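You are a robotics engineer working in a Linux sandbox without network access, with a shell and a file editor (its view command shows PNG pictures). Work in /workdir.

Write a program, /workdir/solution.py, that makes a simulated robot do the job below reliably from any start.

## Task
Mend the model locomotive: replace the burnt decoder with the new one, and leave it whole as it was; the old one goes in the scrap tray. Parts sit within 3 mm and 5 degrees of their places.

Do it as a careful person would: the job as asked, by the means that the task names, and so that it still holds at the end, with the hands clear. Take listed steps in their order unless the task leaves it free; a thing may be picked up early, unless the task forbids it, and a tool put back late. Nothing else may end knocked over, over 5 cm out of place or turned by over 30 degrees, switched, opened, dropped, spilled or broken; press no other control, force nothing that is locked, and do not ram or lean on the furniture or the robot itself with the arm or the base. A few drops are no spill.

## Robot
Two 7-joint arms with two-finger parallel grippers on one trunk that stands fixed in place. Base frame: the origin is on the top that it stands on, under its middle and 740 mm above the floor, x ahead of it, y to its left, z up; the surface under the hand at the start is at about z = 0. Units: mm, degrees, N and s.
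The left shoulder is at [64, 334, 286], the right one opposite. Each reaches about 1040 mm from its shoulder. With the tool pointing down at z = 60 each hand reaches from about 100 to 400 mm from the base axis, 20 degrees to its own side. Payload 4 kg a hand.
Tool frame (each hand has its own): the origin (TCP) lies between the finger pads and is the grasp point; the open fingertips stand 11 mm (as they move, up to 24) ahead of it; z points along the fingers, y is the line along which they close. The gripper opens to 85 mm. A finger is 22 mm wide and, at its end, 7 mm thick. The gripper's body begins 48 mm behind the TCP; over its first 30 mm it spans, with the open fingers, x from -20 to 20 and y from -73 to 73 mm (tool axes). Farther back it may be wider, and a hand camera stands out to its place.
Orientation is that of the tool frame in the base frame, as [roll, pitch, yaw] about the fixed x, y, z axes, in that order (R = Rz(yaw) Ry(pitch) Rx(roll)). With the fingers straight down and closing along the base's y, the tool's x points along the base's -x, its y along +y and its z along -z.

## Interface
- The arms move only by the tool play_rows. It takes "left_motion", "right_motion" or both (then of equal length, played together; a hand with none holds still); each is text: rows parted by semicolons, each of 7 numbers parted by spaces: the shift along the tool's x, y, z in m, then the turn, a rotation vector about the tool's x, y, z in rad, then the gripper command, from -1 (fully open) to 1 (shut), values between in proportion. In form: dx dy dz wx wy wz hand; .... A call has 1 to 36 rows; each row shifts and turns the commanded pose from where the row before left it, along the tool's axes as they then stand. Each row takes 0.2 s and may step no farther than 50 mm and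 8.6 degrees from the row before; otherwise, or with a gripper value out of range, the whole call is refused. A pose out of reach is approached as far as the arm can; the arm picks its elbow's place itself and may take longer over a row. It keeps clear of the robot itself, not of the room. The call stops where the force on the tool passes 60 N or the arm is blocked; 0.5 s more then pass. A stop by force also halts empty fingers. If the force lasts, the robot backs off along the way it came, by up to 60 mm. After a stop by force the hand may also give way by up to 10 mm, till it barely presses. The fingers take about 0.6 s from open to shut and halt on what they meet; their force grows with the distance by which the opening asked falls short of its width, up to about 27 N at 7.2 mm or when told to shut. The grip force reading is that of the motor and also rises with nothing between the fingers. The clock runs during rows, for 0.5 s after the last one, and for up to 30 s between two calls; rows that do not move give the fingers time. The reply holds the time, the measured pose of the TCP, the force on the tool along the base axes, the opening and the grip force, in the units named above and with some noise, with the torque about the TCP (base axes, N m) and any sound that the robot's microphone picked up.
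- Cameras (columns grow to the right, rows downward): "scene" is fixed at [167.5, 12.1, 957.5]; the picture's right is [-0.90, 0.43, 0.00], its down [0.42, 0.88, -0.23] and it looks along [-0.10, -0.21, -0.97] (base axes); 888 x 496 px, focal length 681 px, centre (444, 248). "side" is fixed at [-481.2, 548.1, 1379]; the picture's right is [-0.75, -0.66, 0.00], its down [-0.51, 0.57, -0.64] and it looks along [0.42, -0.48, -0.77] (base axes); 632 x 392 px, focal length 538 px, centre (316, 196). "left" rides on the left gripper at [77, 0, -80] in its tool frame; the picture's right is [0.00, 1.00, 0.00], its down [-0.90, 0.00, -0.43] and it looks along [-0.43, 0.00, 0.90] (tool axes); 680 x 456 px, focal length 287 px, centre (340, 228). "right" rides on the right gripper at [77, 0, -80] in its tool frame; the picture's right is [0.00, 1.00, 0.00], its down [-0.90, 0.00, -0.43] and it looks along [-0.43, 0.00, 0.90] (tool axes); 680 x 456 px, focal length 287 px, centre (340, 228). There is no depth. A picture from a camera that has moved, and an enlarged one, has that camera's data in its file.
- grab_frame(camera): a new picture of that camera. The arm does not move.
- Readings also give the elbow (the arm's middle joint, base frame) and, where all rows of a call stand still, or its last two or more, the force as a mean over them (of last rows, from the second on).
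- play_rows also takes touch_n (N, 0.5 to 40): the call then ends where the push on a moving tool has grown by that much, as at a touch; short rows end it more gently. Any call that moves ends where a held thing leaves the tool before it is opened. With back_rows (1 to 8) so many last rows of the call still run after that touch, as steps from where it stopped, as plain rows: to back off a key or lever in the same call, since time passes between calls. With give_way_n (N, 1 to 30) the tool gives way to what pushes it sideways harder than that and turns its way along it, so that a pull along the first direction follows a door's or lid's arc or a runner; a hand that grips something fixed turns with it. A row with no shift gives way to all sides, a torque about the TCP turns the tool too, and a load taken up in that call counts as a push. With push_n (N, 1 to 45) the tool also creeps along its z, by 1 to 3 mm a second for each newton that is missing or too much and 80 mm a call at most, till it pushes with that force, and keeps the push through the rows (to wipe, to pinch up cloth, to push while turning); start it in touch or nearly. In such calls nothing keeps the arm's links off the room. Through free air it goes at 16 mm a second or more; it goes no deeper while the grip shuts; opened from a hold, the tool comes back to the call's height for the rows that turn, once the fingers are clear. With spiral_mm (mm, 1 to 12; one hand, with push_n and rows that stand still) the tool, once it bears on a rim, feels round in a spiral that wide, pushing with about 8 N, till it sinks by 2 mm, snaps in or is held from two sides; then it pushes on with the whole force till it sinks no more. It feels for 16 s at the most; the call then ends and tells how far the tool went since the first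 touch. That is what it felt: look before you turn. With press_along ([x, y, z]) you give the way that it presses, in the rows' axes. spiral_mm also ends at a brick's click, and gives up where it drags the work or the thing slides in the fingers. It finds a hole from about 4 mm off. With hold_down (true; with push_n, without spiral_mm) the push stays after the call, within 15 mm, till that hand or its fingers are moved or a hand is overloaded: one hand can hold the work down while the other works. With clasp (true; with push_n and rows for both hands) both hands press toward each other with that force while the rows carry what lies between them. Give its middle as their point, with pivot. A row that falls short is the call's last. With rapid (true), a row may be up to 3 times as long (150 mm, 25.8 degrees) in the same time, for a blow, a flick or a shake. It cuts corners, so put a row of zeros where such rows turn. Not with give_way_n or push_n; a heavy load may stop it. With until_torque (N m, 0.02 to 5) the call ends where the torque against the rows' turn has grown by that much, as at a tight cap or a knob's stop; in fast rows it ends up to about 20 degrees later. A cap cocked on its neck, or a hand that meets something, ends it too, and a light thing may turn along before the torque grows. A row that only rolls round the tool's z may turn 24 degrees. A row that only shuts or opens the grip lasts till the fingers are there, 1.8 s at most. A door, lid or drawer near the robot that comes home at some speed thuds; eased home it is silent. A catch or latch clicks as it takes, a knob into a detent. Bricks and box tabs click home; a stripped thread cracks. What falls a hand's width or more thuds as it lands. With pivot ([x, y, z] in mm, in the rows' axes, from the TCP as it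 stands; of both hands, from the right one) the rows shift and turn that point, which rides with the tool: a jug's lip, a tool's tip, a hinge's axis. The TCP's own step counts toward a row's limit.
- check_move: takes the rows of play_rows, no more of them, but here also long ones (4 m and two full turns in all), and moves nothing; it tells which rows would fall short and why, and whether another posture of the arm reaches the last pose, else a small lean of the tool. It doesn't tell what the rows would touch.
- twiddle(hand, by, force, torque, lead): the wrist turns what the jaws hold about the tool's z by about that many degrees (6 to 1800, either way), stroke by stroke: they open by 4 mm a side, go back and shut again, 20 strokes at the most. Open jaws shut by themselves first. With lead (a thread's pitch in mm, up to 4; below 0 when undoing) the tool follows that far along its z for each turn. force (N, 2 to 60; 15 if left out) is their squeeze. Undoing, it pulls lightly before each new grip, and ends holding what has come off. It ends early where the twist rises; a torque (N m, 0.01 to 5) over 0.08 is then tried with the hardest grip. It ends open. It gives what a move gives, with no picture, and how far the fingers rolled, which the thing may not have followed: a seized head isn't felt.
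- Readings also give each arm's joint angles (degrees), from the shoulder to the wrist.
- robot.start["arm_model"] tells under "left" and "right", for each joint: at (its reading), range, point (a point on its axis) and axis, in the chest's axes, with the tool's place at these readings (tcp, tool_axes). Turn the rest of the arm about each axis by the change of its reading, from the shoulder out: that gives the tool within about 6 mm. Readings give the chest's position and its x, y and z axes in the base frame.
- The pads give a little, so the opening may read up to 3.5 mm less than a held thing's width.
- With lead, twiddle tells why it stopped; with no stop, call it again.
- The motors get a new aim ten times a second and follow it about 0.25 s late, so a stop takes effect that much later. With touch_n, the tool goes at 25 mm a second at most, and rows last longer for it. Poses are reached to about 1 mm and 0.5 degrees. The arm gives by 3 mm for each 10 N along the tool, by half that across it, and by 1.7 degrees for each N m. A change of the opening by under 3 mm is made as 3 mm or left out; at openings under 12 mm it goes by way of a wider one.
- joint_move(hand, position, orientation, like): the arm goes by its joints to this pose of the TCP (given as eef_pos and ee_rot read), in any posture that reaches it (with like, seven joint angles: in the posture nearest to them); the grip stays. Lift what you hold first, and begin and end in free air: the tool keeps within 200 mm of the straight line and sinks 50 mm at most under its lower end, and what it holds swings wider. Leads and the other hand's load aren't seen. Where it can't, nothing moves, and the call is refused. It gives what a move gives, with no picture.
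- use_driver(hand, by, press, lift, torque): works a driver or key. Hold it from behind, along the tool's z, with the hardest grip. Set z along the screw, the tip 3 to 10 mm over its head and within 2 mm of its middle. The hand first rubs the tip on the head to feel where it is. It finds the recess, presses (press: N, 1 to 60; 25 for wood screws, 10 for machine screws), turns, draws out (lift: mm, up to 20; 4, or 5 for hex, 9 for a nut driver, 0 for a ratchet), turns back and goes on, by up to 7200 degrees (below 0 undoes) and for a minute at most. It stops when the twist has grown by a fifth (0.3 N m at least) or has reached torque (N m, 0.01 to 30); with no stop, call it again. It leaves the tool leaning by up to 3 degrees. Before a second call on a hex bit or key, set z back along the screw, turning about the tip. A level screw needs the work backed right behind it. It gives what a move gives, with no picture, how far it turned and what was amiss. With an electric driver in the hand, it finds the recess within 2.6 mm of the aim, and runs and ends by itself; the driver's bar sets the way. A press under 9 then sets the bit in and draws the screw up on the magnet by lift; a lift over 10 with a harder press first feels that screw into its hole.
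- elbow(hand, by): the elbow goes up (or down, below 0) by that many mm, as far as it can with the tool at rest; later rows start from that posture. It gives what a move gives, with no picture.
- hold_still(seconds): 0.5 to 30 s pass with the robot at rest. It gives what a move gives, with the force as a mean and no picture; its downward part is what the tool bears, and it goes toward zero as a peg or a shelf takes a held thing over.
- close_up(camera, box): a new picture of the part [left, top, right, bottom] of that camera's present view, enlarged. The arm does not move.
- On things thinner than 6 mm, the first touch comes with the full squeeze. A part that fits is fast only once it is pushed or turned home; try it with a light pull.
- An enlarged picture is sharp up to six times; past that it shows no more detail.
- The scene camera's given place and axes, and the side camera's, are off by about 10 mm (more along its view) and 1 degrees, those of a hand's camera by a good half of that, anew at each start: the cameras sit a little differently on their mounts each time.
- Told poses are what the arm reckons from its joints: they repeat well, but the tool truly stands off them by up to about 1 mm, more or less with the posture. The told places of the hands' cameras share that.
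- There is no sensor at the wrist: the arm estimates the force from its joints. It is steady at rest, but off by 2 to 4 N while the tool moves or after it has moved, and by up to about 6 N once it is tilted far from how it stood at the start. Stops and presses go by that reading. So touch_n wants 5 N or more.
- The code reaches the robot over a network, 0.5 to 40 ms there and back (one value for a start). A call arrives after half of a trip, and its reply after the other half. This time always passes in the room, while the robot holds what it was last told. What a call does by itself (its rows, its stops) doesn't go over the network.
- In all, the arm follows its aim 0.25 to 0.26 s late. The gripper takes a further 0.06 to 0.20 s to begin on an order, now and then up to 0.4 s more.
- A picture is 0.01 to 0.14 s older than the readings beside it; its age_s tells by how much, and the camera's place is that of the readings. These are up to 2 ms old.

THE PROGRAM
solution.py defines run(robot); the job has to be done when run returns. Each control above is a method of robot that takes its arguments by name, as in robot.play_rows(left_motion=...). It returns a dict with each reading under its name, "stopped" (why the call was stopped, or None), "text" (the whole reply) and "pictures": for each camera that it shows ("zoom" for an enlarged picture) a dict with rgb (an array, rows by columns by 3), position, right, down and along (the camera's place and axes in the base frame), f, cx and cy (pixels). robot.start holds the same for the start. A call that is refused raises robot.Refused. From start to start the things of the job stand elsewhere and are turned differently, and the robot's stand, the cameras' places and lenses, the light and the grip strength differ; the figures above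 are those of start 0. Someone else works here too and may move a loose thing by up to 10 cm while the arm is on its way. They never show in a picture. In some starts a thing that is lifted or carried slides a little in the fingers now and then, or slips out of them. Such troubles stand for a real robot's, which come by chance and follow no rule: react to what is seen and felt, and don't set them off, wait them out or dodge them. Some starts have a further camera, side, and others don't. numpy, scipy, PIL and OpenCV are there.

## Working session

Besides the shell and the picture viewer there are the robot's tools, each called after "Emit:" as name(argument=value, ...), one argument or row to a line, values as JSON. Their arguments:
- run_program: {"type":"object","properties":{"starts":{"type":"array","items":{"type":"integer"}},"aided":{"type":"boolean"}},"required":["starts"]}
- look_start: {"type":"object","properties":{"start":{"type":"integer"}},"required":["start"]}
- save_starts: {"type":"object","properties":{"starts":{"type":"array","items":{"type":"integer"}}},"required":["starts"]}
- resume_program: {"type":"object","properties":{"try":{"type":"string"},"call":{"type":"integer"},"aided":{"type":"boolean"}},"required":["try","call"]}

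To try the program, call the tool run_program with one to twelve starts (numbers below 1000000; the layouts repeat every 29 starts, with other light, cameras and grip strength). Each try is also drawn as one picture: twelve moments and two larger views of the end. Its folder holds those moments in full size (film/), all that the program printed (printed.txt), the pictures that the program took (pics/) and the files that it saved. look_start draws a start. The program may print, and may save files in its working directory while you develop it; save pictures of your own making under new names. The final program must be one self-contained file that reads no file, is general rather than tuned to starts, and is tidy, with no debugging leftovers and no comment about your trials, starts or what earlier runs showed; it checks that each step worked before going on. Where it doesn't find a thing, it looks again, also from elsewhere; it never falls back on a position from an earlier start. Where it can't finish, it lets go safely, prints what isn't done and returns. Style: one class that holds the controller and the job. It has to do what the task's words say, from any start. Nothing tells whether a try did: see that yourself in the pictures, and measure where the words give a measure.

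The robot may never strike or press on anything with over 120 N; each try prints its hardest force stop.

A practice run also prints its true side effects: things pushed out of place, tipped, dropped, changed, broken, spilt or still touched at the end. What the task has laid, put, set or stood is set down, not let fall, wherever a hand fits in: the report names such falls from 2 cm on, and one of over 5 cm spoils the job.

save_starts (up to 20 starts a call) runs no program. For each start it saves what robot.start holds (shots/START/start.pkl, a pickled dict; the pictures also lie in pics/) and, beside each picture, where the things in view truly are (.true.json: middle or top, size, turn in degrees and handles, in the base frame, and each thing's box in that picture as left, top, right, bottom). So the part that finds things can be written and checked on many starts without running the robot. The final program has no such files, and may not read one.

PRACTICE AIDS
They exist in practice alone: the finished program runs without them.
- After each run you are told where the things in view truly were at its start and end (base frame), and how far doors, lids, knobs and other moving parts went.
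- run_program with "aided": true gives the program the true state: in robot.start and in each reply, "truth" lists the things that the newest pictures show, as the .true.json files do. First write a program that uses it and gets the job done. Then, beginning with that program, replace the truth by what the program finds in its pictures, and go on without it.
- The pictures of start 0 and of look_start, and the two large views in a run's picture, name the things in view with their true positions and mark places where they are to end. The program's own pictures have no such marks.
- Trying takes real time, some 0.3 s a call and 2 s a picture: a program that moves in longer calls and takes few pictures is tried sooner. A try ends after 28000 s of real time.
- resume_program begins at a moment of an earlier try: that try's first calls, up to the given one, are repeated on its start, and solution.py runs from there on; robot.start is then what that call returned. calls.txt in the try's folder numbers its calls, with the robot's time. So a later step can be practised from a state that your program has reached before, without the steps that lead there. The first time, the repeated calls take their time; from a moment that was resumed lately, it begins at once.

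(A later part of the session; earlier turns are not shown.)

```bash
cd /workdir && sed -n 800,1200p sol.py; cat tail.py; cat mk.sh lg.sh
```

```text
        thing, tray = MODELS['burnt decoder'], self.places['tray']
        return [(np.hypot(x, y) / 3, resting(thing, tray[:3, :3] @ turn('z', yaw) @ rest, apply(tray, [x, y, 0]), 4))
                for rest, yaw, x, y in product(thing.rests, range(0, 360, 30), (0, -12, 12), (0, -9, 9))]

    # Planning

    def home(self, name):
        return self.places['chassis'] @ HOMES[name]

    def pressing(self, grasp):
        """The pose of the hand when it has pressed home a thing that it holds so."""
        return self.home(grasp.name) @ inv(grasp.grip)

    def suits(self, tool, grasp, spare=RELEASE, margin=1.2):
        """Whether the hand fits in at that pose, both shut on the thing and opened by so much to spare."""
        return (slant(-tool[:3, 2]) < 52 and abs(self.twist(tool)[0]) < 166 - margin
                and all(self.clearance(tool, grasp.width + gap, {grasp.name}) > margin for gap in (0, spare)))

    def serves(self, grasp, tilt=21, margin=1.2):
        """Whether the thing can be pressed home as it is held."""
        return grasp.central and tilt_in_hand(grasp) < tilt and self.suits(self.pressing(grasp), grasp, margin=margin)

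    def strain(self, tool):
        """A cost for poses of the hand that lean, lie near the end of the wrist's range or near one that went wrong."""
        return (slant(-tool[:3, 2]) ** 2 / 300 + max(0, abs(self.twist(tool)[0]) - 135) / 8
                + sum(max(0, 20 - np.dot(apart(tool, T), [.5, .125])) for T in self.mishaps))

    def grasps(self, name, place, direct):
        """The ways to take the thing at that place, the easiest first; direct ones also serve to press it home."""
        found = []
        for way in fitting_grasps(name):
            tool = place @ inv(way.grip)
            if abs(tool[2, 1]) > .45 or slant(-tool[:3, 2]) > 52 or (direct and tilt_in_hand(way) > 21):
                continue
            for lift, spare in product((0, 2, 4), (12, RELEASE)):
                T = raised(tool, lift)
                grasp = Bag(name=name, grip=inv(T) @ place, width=way.width, spare=spare, central=way.central)
                if (self.suits(T, grasp, spare) and self.in_sight(name, apply(place, way.spot), T)
                        and (not direct or self.serves(grasp))):
                    # Seen square on, a face tells little about the tilt.
                    square_on = abs(unit((inv(grasp.grip) @ self.camera_in_tool)[:3, 3])).max() > .96
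                    grasp.cost = (way.cost + self.strain(T) + 10 * abs(T[2, 1]) + lift - spare / 3 + 2 * square_on
                                  + max(0, 5 - self.clearance(T, way.width + spare, {name}))
                                  + (1.5 * self.strain(self.pressing(grasp)) if direct else tilt_in_hand(grasp) / 5))
                    found.append(grasp)
                    break
        return sorted(found, key=lambda grasp: grasp.cost)

    def best_place(self, grasp, choices, via=()):
        """The cheapest of the choices (cost, place) where a thing that is held so can be set down, or None.

        A thing that is still needed must lie so that it can be taken for pressing home, unless it is held upside down.
        """
        tools = [(cost, place @ inv(grasp.grip)) for cost, place in choices]
        tools = [(cost, tool) for cost, tool in tools if slant(-tool[:3, 2]) < 52]
        tools.sort(key=lambda choice: choice[0] + self.strain(choice[1]) + apart(choice[1], self.aim['left'])[1] / 40)
        needed = grasp.name != 'burnt decoder' and tilt_in_hand(grasp) < 90
        tried = []
        for _, tool in tools:
            if len(tried) < 12 and self.suits(tool, grasp) and all(sum(apart(tool, T)) > 40 for T in tried):
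                place = tool @ grasp.grip
                again = [place @ inv(way.grip) for way in self.grasps(grasp.name, place, True)[:1]] if needed else []
                if again or not needed:
                    if self.reaches(*via, tool, *again):
                        return place
                    tried.append(tool)
        return None

    def choose_grasp(self, name):
        """A grasp in which the thing can go to its goal, or else to a place from which it can be taken better."""
        place, scrap = self.places[name], name == 'burnt decoder'
        for grasp in [] if scrap else self.grasps(name, place, True)[:8]:
            if self.reaches(place @ inv(grasp.grip), self.pressing(grasp)):
                return grasp
        choices = self.tray_places() if scrap else self.table_places(name)
        for grasp in self.grasps(name, place, False)[:24]:
            tool = place @ inv(grasp.grip)
            if self.reaches(tool) and self.best_place(grasp, choices, [tool]) is not None:
                return grasp
        raise RuntimeError('the %s lies so that the hand cannot take it' % name)

    # Handling

    def holding(self, name):
        return self.held is not None and self.held.name == name

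    def seated(self, name, distance=3, angle=5):
        """Whether the thing was last seen that close to its home on the chassis."""
        return np.all(np.less(apart(self.places[name], self.home(name)), (distance, angle)))

    def in_tray(self):
        middle = apply(inv(self.places['tray']), self.places['burnt decoder'][:3, 3])
        return abs(middle[0]) < 36 and abs(middle[1]) < 31 and middle[2] < 24

    def pick(self, grasp):
        """Closes the fingers on the thing, looking once more just above it and with the fingers round it."""
        name = grasp.name
        self.set_jaws(grasp.width + grasp.spare)
        goal = self.places[name] @ inv(grasp.grip)
        away = unit(UP - goal[2, 1] * goal[:3, 1]) * (np.ptp(MODELS[name].corners[:, 2]) + 4)
        self.mishaps.append(goal)
        self.travel(pose(away) @ goal)
        self.track(name)
        self.settle(pose(away) @ self.places[name] @ inv(grasp.grip))
        if self.move(pose(-away) @ self.aim['left'], step=4, still=1, touch_n=7):
            raise RuntimeError('the fingers met something beside the %s' % name)
        self.track(name)
        self.settle(self.places[name] @ inv(grasp.grip))
        self.set_jaws(0)
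        if abs(self.width() - grasp.width) > 3:
            self.set_jaws(grasp.width + grasp.spare)
            raise RuntimeError('the fingers did not close on the %s' % name)
        self.mishaps.pop()
        grasp.grip, self.held = inv(self.tool()) @ self.places.pop(name), grasp

    def unplug(self):
        """Rocks a decoder loose and draws it out slowly, as a straight pull would lift the chassis off the rails."""
        start, pivot = self.aim['left'], self.home(self.held.name) @ pose([0, 0, -4.5])
        self.sounds = ''
        for angle in (-9, -12, 9):
            self.move(start, step=1, angle=1.5)
            self.move(pivot @ pose(rotation=turn('y', angle)) @ inv(pivot) @ start, angle=1.4)
            self.move(pose(8 * UP + pivot[:3, 0] * angle / 9) @ self.aim['left'], step=.7)
            if 'pop' in self.sounds:
                break

    def take(self, name):
        """Takes the thing and lifts it, easing it off the chassis if it sits there."""
        fast = self.seated(name, 5, 10)
        self.pick(self.choose_grasp(name))
        if fast and name == 'shell':
            self.move(raised(self.aim['left'], 9), step=1.5)
        elif fast:
            self.unplug()
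        over_chassis = (self.tool() @ self.held.grip)[2, 3] > DECK - 10
        self.move(raised(self.aim['left'], 55 if over_chassis and name == 'shell' else 30), step=10, still=2)
        self.check_grip()

    def release(self):
        """Opens the fingers and draws the hand up off the thing."""
        held, self.held, tool = self.held, None, self.tool()
        self.places[held.name] = tool @ held.grip
        self.set_jaws(held.width + RELEASE)
        self.move(pose(45 * unit(UP - tool[2, 1] * tool[:3, 1])) @ self.aim['left'], step=10)

    def carry(self, choices):
        """Takes the load to just above the best of the places, and gives that place."""
        for _ in range(3):
            place = self.best_place(self.held, choices)
            if place is None:
                raise RuntimeError('there is no room for the %s' % self.held.name)
            tool = place @ inv(self.held.grip)
            self.travel(raised(tool, 35))
            self.check_grip()
            if max(apart(place @ inv(self.held.grip), tool)) < 4:
                break
        return place

    def set_down(self, place):
        """Lowers the load gently to its place and lets go."""
        tool = place @ inv(self.held.grip)
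        self.settle(raised(tool, 30))
        if self.move(raised(tool, 3), step=4, touch_n=6) or self.move(raised(tool, -.7), step=1, still=1, touch_n=6):
            self.check_grip()
            if (self.tool() @ self.held.grip - place)[2, 3] > 5:
                self.mishaps.append(tool)
                raise RuntimeError('something is in the way of the %s' % self.held.name)
        self.release()

    def press_home(self, hover, force):
        """Lines the load up over its home on the chassis and presses it in, feeling for the way if it meets a rim."""
        name = self.held.name

        def goal(height):
            return raised(self.pressing(self.held), height)

        def height():
            return (self.tool() - goal(0))[2, 3]

        for _ in range(3):
            back = unit((goal(0) @ self.camera_in_tool - goal(0))[:3, 3] * [1, 1, 0]) * np.ptp(MODELS[name].corners) * -.55
            self.travel(pose(back) @ goal(60))
            self.track_chassis([self.look(apply(self.places['chassis'], MODELS['chassis'].corners), 10)])
            for _ in range(3):
                self.check_grip()
                if max(apart(self.tool(), goal(hover + 18))) < 4:
                    break
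                self.travel(goal(hover + 18))
            self.settle(goal(hover))
            self.sounds, start = '', self.aim['left']
            self.move(raised(start, -hover), step=1, touch_n=6)
            if 4 < height() < 10:
                self.move(self.aim['left'], still=3, push_n=force, spiral_mm=3, press_along=list(-self.aim['left'][2, :3]))
            if height() < 4:
                self.move(raised(self.aim['left'], -height() - force / 3), step=1, touch_n=force)
            if 'snap' in self.sounds:
                self.move(raised(self.tool(), -2), step=2)
                return
            self.move(start, step=2, angle=2, still=2)
        raise RuntimeError('the %s did not snap home' % name)

    # The job

    def park_right_arm(self):
        self.move(RIGHT_REST, hand='right')
        for _ in range(2):
            self.reading = self.robot.elbow(hand='right', by=150)

    def survey(self):
        """Finds the things, and calibrates the hand camera on the shell."""
        for index in range(3):
            self.overlook(index)
        self.balance_colours(self.overviews[0])
        self.find_flat('leaflet', self.overviews)
        if not self.spot('shell', self.overviews):
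            self.hunt('shell')
        place = self.places['shell'] = level(self.places['shell'], DECK)
        views = list(self.overviews)
        for spot, swing in (([45, 0, 135], 80), ([-45, 0, 135], -80), ([0, 0, 100], 0)):
            self.travel(place @ pose(spot, facing(swing)))
            views.append(self.look(apply(place, MODELS['shell'].corners), 18))
        for reaches in ((12, 8, 5, 3), (3, 1.5, .8, .5)):
            place, share = self.fit(MODELS['shell'], level(place, DECK), [10, 10, .3, .2, .2, 3], views, reaches=reaches, calibrate=True)
        if share < .5:
            raise RuntimeError('the shell does not show clearly enough to calibrate the camera')
        self.places.update({'shell': place, 'chassis': place, 'burnt decoder': place @ SOCKET})
        self.find_flat('leaflet', self.overviews)
        self.find_flat('pad', self.overviews)
        for name in ('tray', 'new decoder'):
            if not self.spot(name, self.overviews):
                self.hunt(name)
        self.map_clutter()

    def remove_shell(self):
        if not self.holding('shell'):
            if self.mishaps or 'shell' not in self.places:
                self.inspect('shell')
            outline = apply(inv(self.places['chassis']) @ self.places['shell'], MODELS['shell'].points)
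            if box_distance(SOLIDS['chassis'], outline).min() > 20:
                return
            self.take('shell')
        self.set_down(self.carry(self.table_places('shell')))

    def scrap_burnt_decoder(self):
        name = 'burnt decoder'
        if not self.holding(name):
            views = self.inspect(name)
            if self.in_tray():
                return
            if self.seated(name, 15, 12):
                self.track_chassis(views)
            if self.seated(name, 5, 10):
                self.places[name] = self.home(name)
            self.take(name)
        for _ in range(3):
            place, tray = self.carry(self.tray_places()), self.places['tray']
            if self.fit_tray(tray, [self.look()])[1] > .5:
                break
            if not self.find_flat('tray', self.views_of('tray', (140, 210), 150)):
                self.hunt('tray')
            if apart(tray, self.places['tray'])[0] < 8:
                place = self.carry(self.tray_places())
                break
        self.set_down(place)
        self.inspect(name)
        if not self.in_tray():
            raise RuntimeError('the burnt decoder is not in the tray')

    def install(self, name, hover, force):
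        """Presses the thing home on the chassis, first setting it down for a better grasp where that is needed."""
        for _ in range(4):
            if not self.holding(name):
                self.inspect(name)
                self.take(name)
            if self.serves(self.held, 32, -.5) and self.reaches(self.pressing(self.held)):
                break
            self.set_down(self.carry(self.table_places(name)))
        else:
            raise RuntimeError('the %s could not be turned the right way' % name)
        self.press_home(hover, force)
        self.release()
        for _ in range(2):
            views = self.inspect(name)
            if name != 'shell':
                self.track_chassis(views)
            if self.seated(name) and 'pop' not in self.sounds.split('snap')[-1]:
                return
        raise RuntimeError('the %s does not sit in its place' % name)

    def recover(self):
        """Gets the hand clear after a setback, and notes a load that it has lost."""
        self.move(self.aim['left'], still=2)
        if self.held and abs(self.width() - self.held.width) > 4:
            lost, self.held = self.held, None
            self.set_jaws(lost.width + RELEASE)
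        self.move(raised(self.aim['left'], np.clip(160 - self.aim['left'][2, 3], 0, 40 if self.held else 120)), step=10)

    def put_aside(self):
        self.set_down(self.carry(self.table_places(self.held.name)))

    def put_down_here(self):
        self.move(raised(self.aim['left'], 15 - self.aim['left'][2, 3]), step=4, touch_n=6)
        self.release()

    def attempt(self, action):
        """Tells whether the action worked."""
        try:
            action()
            return True
        except (RuntimeError, self.robot.Refused) as trouble:
            print('Setback:', trouble)
            return False

    def run(self):
        steps = [('parking the right arm', self.park_right_arm),
                 ('finding the things', self.survey),
                 ('taking the shell off', self.remove_shell),
                 ('putting the burnt decoder in the scrap tray', self.scrap_burnt_decoder),
                 ('plugging the new decoder in', lambda: self.install('new decoder', 10, 17)),
                 ('putting the shell back on', lambda: self.install('shell', 12, 30))]
        setbacks = 0
        while steps and setbacks < 6:
            if self.attempt(steps[0][1]):
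                print('Done:', steps.pop(0)[0])
                setbacks = 0
            else:
                self.attempt(self.recover)
                setbacks += 1
        for letting_go in (self.put_aside, self.put_down_here):
            if self.held:
                self.attempt(letting_go)
        if steps:
            print('Not done:', '; '.join(title for title, _ in steps))


def run(robot):
    Mender(robot).run()


# ---- development logging (not part of the final program)
import pickle as _pk, time as _tm, traceback as _tb, os as _os
_LOG = []
def _six(T): return np.r_[T[:3,3],Rotation.from_matrix(T[:3,:3]).as_euler('xyz',degrees=True)]
def _f(v,n=1): return '['+' '.join(('%.'+str(n)+'f')%x for x in v)+']'
def _log(s): _LOG.append(s)
class _Proxy:
    def __init__(s, r): s.r=r; s.start=r.start; s.Refused=r.Refused; s.n=0; s.truth={}; s.checks=0; s.t=0; s.t0=_tm.time()
    def __getattr__(s, name):
        f=getattr(s.r,name)
        def call(**k):
            s.n+=1
            if _tm.time()-s.t0>1700: raise TimeoutError('watchdog')
            try: o=f(**k)
            except s.Refused as e:
                _log('%3d   %s REFUSED %s'%(s.n,name,str(e)[:200])); raise
            for t in o.get('truth') or []: s.truth[t['name']]=t
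            extra=' | '.join(l[:300] for l in o['text'].split('\n') if l and not l.startswith(('left_','right_','chest','time_s','left joints','right joints')))
            if name=='check_move':
                s.checks+=1
                if 'every row is in reach' not in extra: _log('%3d   check %s'%(s.n,extra[:170]))
            elif 'left_eef_pos' in o:
                s.t=o['time_s']; rows=k.get('left_motion','').count(';')+1
                _log('%3d   t%.0f %s%d %s %s F%s w%.1f %s %s'%(s.n,s.t,name[0],rows,_f(o['left_eef_pos']),_f(o['left_ee_rot']),_f(o['left_wrist_force']),o['left_gripper_width'],'T%g'%k['touch_n'] if 'touch_n' in k else '',extra))
            return o
        return call
def _draw(M,thing,T,view,label):
    im=np.ascontiguousarray(view.rgb[:,:,::-1].clip(0,255).astype(np.uint8))
    local=inv(M.camera(view))@T; allp=project(view,local,thing.corners)[0]
    lo,hi=allp.min(0).clip(0,view.size),allp.max(0).clip(0,view.size); c=(lo+hi)/2; k=max(680/view.size[0],min(4,(np.array([680,456])/(hi-lo+100)).min())); o=c-np.array([680,456])/k/2
    im=cv2.warpAffine(im,np.array([[k,0,-o[0]*k],[0,k,-o[1]*k]],float),(680,456),flags=cv2.INTER_CUBIC)
    P=lambda u:tuple(int(round(a*8)) for a in np.clip((u-o)*k,-3000,3000))
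    for b in allp.reshape(-1,8,2):
        for i in range(8):
            for j in (1,2,4):
                if not i&j: cv2.line(im,P(b[i]),P(b[i|j]),(0,255,0),1,cv2.LINE_AA,3)
    m=M.match_edges(thing,T,view,.6)
    if m:
        for p in m.pixels: cv2.circle(im,P(p),9,(255,0,255),-1,cv2.LINE_AA,3)
    cv2.putText(im,label,(5,20),0,.6,(0,255,255),2); return im
_TN={'shell':'locomotive shell','chassis':'locomotive chassis','new decoder':'new decoder','burnt decoder':'burnt decoder','tray':'scrap tray','pad':'antistatic pad','leaflet':'locomotive leaflet'}
class _Dev(Mender):
    def __init__(s,robot):
        s.all=[]; s.ov=[]; s.events=[]; super().__init__(robot)
    def view(s,p):
        v=super().view(p); v.raw=p['rgb']; return v
    def look(s,*a,**k):
        v=super().look(*a,**k); v.id=len(s.all); s.all.append(v); v.truth=dict(s.robot.truth); v.call=s.robot.n; return v
    def tr(s,name):
        t=s.robot.truth.get(_TN[name])
        return ' truth %s y%s t%s'%(t['centre'],t['yaw'],t['tilt']) if t else ''
    def note(s,what,name,T,views,extra=''):
        n=len(s.events); s.events.append(dict(what=what,name=name,T=T,views=[v.id for v in views],mount=s.mount_error.copy(),places=dict(s.places),held=s.held and dict(vars(s.held))))
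        _log('E%d %s %s %s v%s %s%s'%(n,what,name,_f(_six(T)) if T is not None else None,[v.id for v in views],extra,s.tr(name)))
        if T is not None and name in MODELS:
            for v in views[-2:]: s.ov.append(('%02d_%d'%(n,v.id),cv2.imencode('.jpg',_draw(s,MODELS[name],T,v,'E%d %s %s v%d'%(n,what,name,v.id)))[1].tobytes()))
    def fit(s,*a,**k):
        r=super().fit(*a,**k); s.share=r[1]; s.fitted=r[0]
        if k.get('calibrate'): s.note('cal','shell',r[0],a[3],'share %.2f mount %s'%(r[1],_f(s.mount_error,2)))
        return r
    def search(s,name,views,*a,**k):
        t=_tm.process_time(); r=super().search(name,views,*a,**k); s.note('search',name,r[0],views,'like %.2f cpu %.0f'%(r[1],_tm.process_time()-t)); return r
    def find_flat(s,name,views,*a,**k):
        r=super().find_flat(name,views,*a,**k); s.note('flat',name,s.places.get(name),views,str(r)); return r
    def fit_tray(s,prior,views):
        r=super().fit_tray(prior,views)
        if len(views)==1: s.note('traycheck','tray',r[0],views,'share %.2f'%r[1])
        return r
    def pick(s,g):
        _log('## pick %s w%d tool %s'%(g.name,g.width,_f(_six(s.places[g.name]@inv(g.grip)),0))); return super().pick(g)
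    def track(s,name,*a,**k):
        try: return super().track(name,*a,**k)
        finally: s.note('track',name,s.fitted,s.all[-1:],'share %.2f'%s.share)
    def track_chassis(s,views,*a,**k):
        try: return super().track_chassis(views,*a,**k)
        finally: s.note('board','chassis',s.fitted,views,'share %.2f'%s.share)
    def check_grip(s,*a,**k):
        n=s.held.name
        try: return super().check_grip(*a,**k)
        finally:
            if s.held: s.note('grip',n,s.tool()@s.held.grip,s.all[-1:],'in hand %s'%(_f(_six(s.held.grip@pose(rotation=facing(0))))))
_print=print
def print(*a):
    if a[0]!='Done:': _print(*a)
    _log('## '+' '.join(map(str,a)))
def run(robot):
    P=_Proxy(robot); M=_Dev(P); t0=_tm.time()
    try: M.run()
    except Exception: print(_tb.format_exc()[-500:])
    _print('calls',P.n,'checks',P.checks,'pics',len(M.all),'sim',round(P.t),'real',round(_tm.time()-t0),'cpu',round(_tm.process_time()))
    open('log.txt','w').write('\n'.join(_LOG)+'\n')
    _pk.dump(dict(views=[{k:(cv2.imencode('.png',x)[1].tobytes() if k=='raw' else x) for k,x in vars(v).items() if k not in('rgb','masks')} for v in M.all],events=M.events,ov=dict(M.ov),balance=M.balance,clutter=M.clutter),open('dev.pkl','wb'))
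def _resumed(robot, folder, ev, start, opening):
    P=_Proxy(robot); now=robot.start; P.start=_pk.load(open('/workdir/shots/%d/start.pkl'%(start%29),'rb')); M=_Dev(P)
    D=_pk.load(open('/workdir/runs/%s/dev.pkl'%folder,'rb')); e=D['events'][ev]
    M.reading=now; M.aim={h:M.tool(h) for h in M.aim}; M.opening['left']=opening; M.balance=D['balance']; M.mount_error=e['mount']; M.places=e['places']; M.clutter=D['clutter'] if isinstance(D['clutter'],dict) else {75:D['clutter']}; M.held=e['held'] and Bag(**e['held'])
    for v in D['views'][:3]:
        v=dict(v); v['rgb']=cv2.GaussianBlur(cv2.imdecode(np.frombuffer(v['raw'],np.uint8),1).astype(np.float32),(0,0),1); v['masks']={}; M.overviews.append(Bag(**v))
    return P,M
def _dump(M):
    open('log.txt','w').write('\n'.join(_LOG)+'\n')
    _pk.dump(dict(views=[{k:(cv2.imencode('.png',x)[1].tobytes() if k=='raw' else x) for k,x in vars(v).items() if k not in('rgb','masks')} for v in M.all],events=M.events,ov=dict(M.ov),balance=M.balance,clutter=M.clutter),open('dev.pkl','wb'))
#!/bin/sh
cd /workdir && cat sol.py tail.py > solution.py && python -c "import solution" && echo built
#!/bin/sh
# lg.sh run [from-pattern] [n] [all]
f=$(ls -d /workdir/runs/$1 | head -1)/log.txt
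awk -v p="${2:-.}" '$0~p{on=1} on' $f | { if [ -n "$4" ]; then cat; else grep -E '^E|^##|heard|stopped|reach,|check '; fi; } | sed 's/stopped in row \([0-9]*\) (left hand): the force on the tool changed by as much as was asked.*/TOUCH row \1/; s/; the commanded pose.*//; s/ truth / tr/; s/\.0,/,/g; s/\.0\]/]/g; s/left hand would fall short: //; s/; no clear posture.*//; s/; another posture.*/ ALT/;s/ decoder//' | awk '/ check /{c++; if(c>2) next} !/ check /{if(c>2) print "   ...",c,"checks"; c=0} {print}' | cut -c1-175 | head -${3:-40}
```

```bash
cd /workdir && ls runs | tail -9; grep -h heard runs/025*/log.txt | sed 's/.*heard/heard/' | cut -c1-110 | sort | uniq -c | sort -rn | head -20; ./lg.sh '025*14' 'pick shell' 70 | tail -48
```

```text
024_start23
025_start10
025_start13
025_start14
025_start15
025_start16
025_start19
025_start6
025_start7
     13 heard: pop
      5 heard: snap | stopped in row 3 (left hand): it sank and bears again, or is held from two sides; the commanded 
      5 heard: snap
      1 heard: thud | stopped in row 19 (left hand): the held thing left the tool; the commanded pose is now the measu
E13 board chassis [179.3 -219.6 51.2 -0.2 -0.2 -90] v[10, 11] share 0.94 tr[180, -220, 46] y-90.0 t0
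## pick burnt w18 tool [179 -240 87 180 -0 -90]
E14 track burnt [179.2 -239.6 65.0 -0.1 -0.0 -90.4] v[12] share 0.83 tr[180, -240, 64] y-90.0 t0
E15 track burnt [179.0 -239.5 65.0 -0.1 -0.1 -89.9] v[13] share 0.74 tr[180, -240, 64] y-90.0 t0
 66   t112 p12 [178.8 -233.5 96] [-179.9 -8.9 -89.9] F[-0.4 1.1 -0.7] w17.9  heard: pop
E16 grip burnt [178.6 -237.9 103.4 0.3 -10.1 -89.8] v[14] in hand [1.0 0.8 22.7 0.1 1.2 -0] tr[179, -238, 102] y-90.0 t9
E17 grip burnt [83.0 -105.1 45.9 0.1 1.2 -90.8] v[15] in hand [0.2 1.1 25.7 -0.0 0.2 -0.3] tr[84, -106, 46] y-91.0 t2
E18 traycheck tray [81.4 -106.5 0.0 0.0 0.0 -1.4] v[16] share 0.83 tr[81, -107, 11] y-1.0 t0
E19 search burnt [83.3 -106.9 15.3 0.0 0.1 -91.7] v[17, 18] like 0.83 cpu 5 tr[84, -107, 14] y-92.0 t0
## Done: putting the burnt in the scrap tray
E20 search new [41.8 -238.4 10.4 0.1 0.1 141.4] v[19, 20] like 0.85 cpu 4 tr[42, -239, 10] y141.0 t0
## pick new w18 tool [39 -236 32 -180 10 141]
E21 track new [42.1 -239.1 10.4 0.0 -0.4 141.3] v[21] share 0.99 tr[42, -239, 10] y141.0 t0
E22 track new [42.2 -239.1 10.5 -0.2 -0.8 141.2] v[22] share 0.99 tr[42, -239, 10] y141.0 t0
E23 grip new [42.1 -239.2 41.1 -0.8 -0.9 141] v[23] in hand [1.2 -0.4 22.2 -0.6 10.0 0.5] tr[42, -239, 40] y141.0 t1
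109   check row 1 (row 1: the arm would meet the other arm; short by 16.0 mm and 0.0 degrees ALT
E24 grip new [90.4 -196.1 44.3 -0.2 -0.1 135.1] v[24] in hand [0.6 -0.3 22.3 -0.9 10.0 0.3] tr[90, -196, 44] y135.0 t1
E25 search new [88.9 -195.4 11.5 0.2 -0.5 135.3] v[25, 26] like 0.86 cpu 5 tr[89, -196, 10] y136.0 t0
## pick new w18 tool [89 -196 34 -180 -0 135]
E26 track new [88.8 -195.5 11.0 0.2 -0.2 135] v[27] share 0.90 tr[89, -196, 10] y136.0 t0
E27 track new [89.2 -195.6 10.9 -0.1 0.0 135.5] v[28] share 0.90 tr[89, -196, 10] y136.0 t0
E28 grip new [89.5 -196.2 40.9 -0.2 -1.2 135.5] v[29] in hand [-0.3 -0.5 22.2 0.0 1.4 -0.2] tr[90, -196, 41] y135.0 t1
E29 board chassis [178.9 -219.6 51.0 0.0 0.2 -89.8] v[30] share 0.98 tr[180, -220, 46] y-90.0 t0
E30 grip new [179.0 -223.5 124.0 -0.8 0.3 -90.9] v[31] in hand [-0.4 0.7 21.8 -0.5 0.8 0.5] tr[180, -224, 123] y-90.0 t1
E31 grip new [180.1 -239.5 91.7 0.3 0.5 -89.7] v[32] in hand [-0.8 0.7 21.6 -0.5 0.6 0.3] tr[181, -240, 91] y-89.0 t1
153   t241 p11 [179.5 -241.5 92.4] [-179.2 1.0 -89.4] F[0.0 -0.3 1.8] w17.9 T6 TOUCH row 8
154   t249 p3 [180.6 -242.4 86.3] [-179.3 0.5 -89.9] F[-0.4 1.5 0.1] w17.9  the left tool went since the first touch: [0.8, -0.7, -6.1] | heard: snap | stopped in row 3 (left 
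E32 search new [179.7 -241.5 64.8 0.0 -0.1 -89.9] v[33, 34] like 0.85 cpu 5 tr[180, -242, 64] y-90.0 t0
E33 board chassis [179.9 -220.9 51.1 -0.2 -0.2 -90.2] v[33, 34] share 0.92 tr[180, -222, 46] y-90.0 t0
## Done: plugging the new in
E34 search shell [170.0 27.9 0.8 -1.2 1.0 165.1] v[35, 36] like 0.83 cpu 3 tr[170, 27, 29] y165.0 t0
## pick shell w38 tool [166 28 29 179 1 165]
E35 track shell [169.2 27.3 0.3 -0.4 0.2 164.8] v[37] share 0.96 tr[170, 27, 29] y165.0 t0
E36 track shell [169.0 26.8 0.4 -0.1 0.2 164.6] v[38] share 0.90 tr[170, 27, 29] y165.0 t0
E37 grip shell [164.2 29.0 18.1 0.4 -15.7 164.6] v[39] in hand [2.0 -0.3 41.6 0.7 15.7 0] tr[173, 27, 45] y165.0 t16
E38 board chassis [180.0 -220.8 50.4 0.0 0.1 -90] v[40] share 1.00 tr[180, -222, 46] y-90.0 t0
E39 grip shell [179.1 -148.2 85.6 -0.4 -35.3 -89] v[41] in hand [9.5 -0.3 66.8 0.6 51.0 -0.7] tr[179, -141, 99] y-89.0 t49
188   t304 p13 [180.4 -202.7 181.6] [179.0 29.6 -90.9] F[1.0 -0.2 -1.8] w38.0  left hand out of reach, approached as far as the arm can: row 5 (row 5: joint 6 at its end (1 is
## Setback: the arm fell short of its aim
E40 grip shell [215.7 6.9 22.0 -1.2 -11.1 -74.8] v[42] in hand [17.3 -1.5 77.3 -0.6 62.1 -0.9] tr[216, 1, 50] y-75.0 t14
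## Setback: there is no room for the shell
## Setback: there is no room for the shell
## Setback: there is no room for the shell
## Setback: there is no room for the shell
## Setback: there is no room for the shell
## Setback: there is no room for the shell
200   t341 p36 [227.5 -39.5 54.5] [178.2 51.2 -76.9] F[0.7 1.0 1] w38.0 T6 TOUCH row 29
## Not done: putting the shell back on
```

```bash
cd /workdir && ls runs/025_start15; cat runs/025_start15/printed.txt | head; ./lg.sh '025*15' 'pick shell' 200 | grep -n -B3 -A8 'left the tool' | head -60
```

```text
calls.txt
dev.pkl
film
film.png
log.txt
pics
printed.txt
solution.py
Setback: stopped in row 19 (left hand): the held thing left the tool; the commanded pose is now the measured one
calls 261 checks 46 pics 61 sim 388 real 679 cpu 102
3-E9 track shell [180.4 -220.8 51.0 0.1 -0.1 -90.1] v[7] share 0.99 tr[180, -220, 79] y-90.0 t0
4- 28   t59 p7 [180.1 -178.7 111.3] [-179.9 0.1 -90.2] F[-0.5 -0.7 -0.2] w55.8  heard: pop
5-E10 grip shell [180.4 -220.1 115.6 0.1 -0.1 -90] v[8] in hand [42.3 -0.6 50.7 -0.0 0.3 -0.2] tr[180, -219, 144] y-90.0 t0
6: 32   t68 p22 [109.4 28.1 115.9] [179.8 0.1 -0.1] F[1.0 -0.8 0.1] w0.0  heard: thud | stopped in row 19 (left hand): the held thing left the tool
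7:## Setback: stopped in row 19 (left hand): the held thing left the tool
8-E11 search shell [151.1 36.7 -1.0 -1.2 -0.3 1.9] v[9, 10, 11] like 0.82 cpu 4 tr[150, 38, 29] y2.0 t0
9-E12 search shell [150.9 37.4 -0.3 0.1 0.1 2] v[12, 13] like 0.90 cpu 3 tr[150, 38, 29] y2.0 t0
10-## Done: taking the shell off
11- 49   check row 2, 3 (row 2: the arm would meet the other arm; short by 12.0 mm and 0.0 degrees
12- 53   check row 5, 6 (row 5: the arm would meet the other arm; short by 9.0 mm and 0.0 degrees
13-E13 search burnt [180.6 -241.1 64.4 0.0 -0.1 -89.6] v[14, 15] like 0.70 cpu 4 tr[180, -240, 64] y-90.0 t0
14-E14 board chassis [180.9 -221.1 51.2 -0.0 -0.4 -90.2] v[14, 15] share 0.84 tr[180, -220, 46] y-90.0 t0
15-## pick burnt w18 tool [181 -241 87 180 -0 -90]
```

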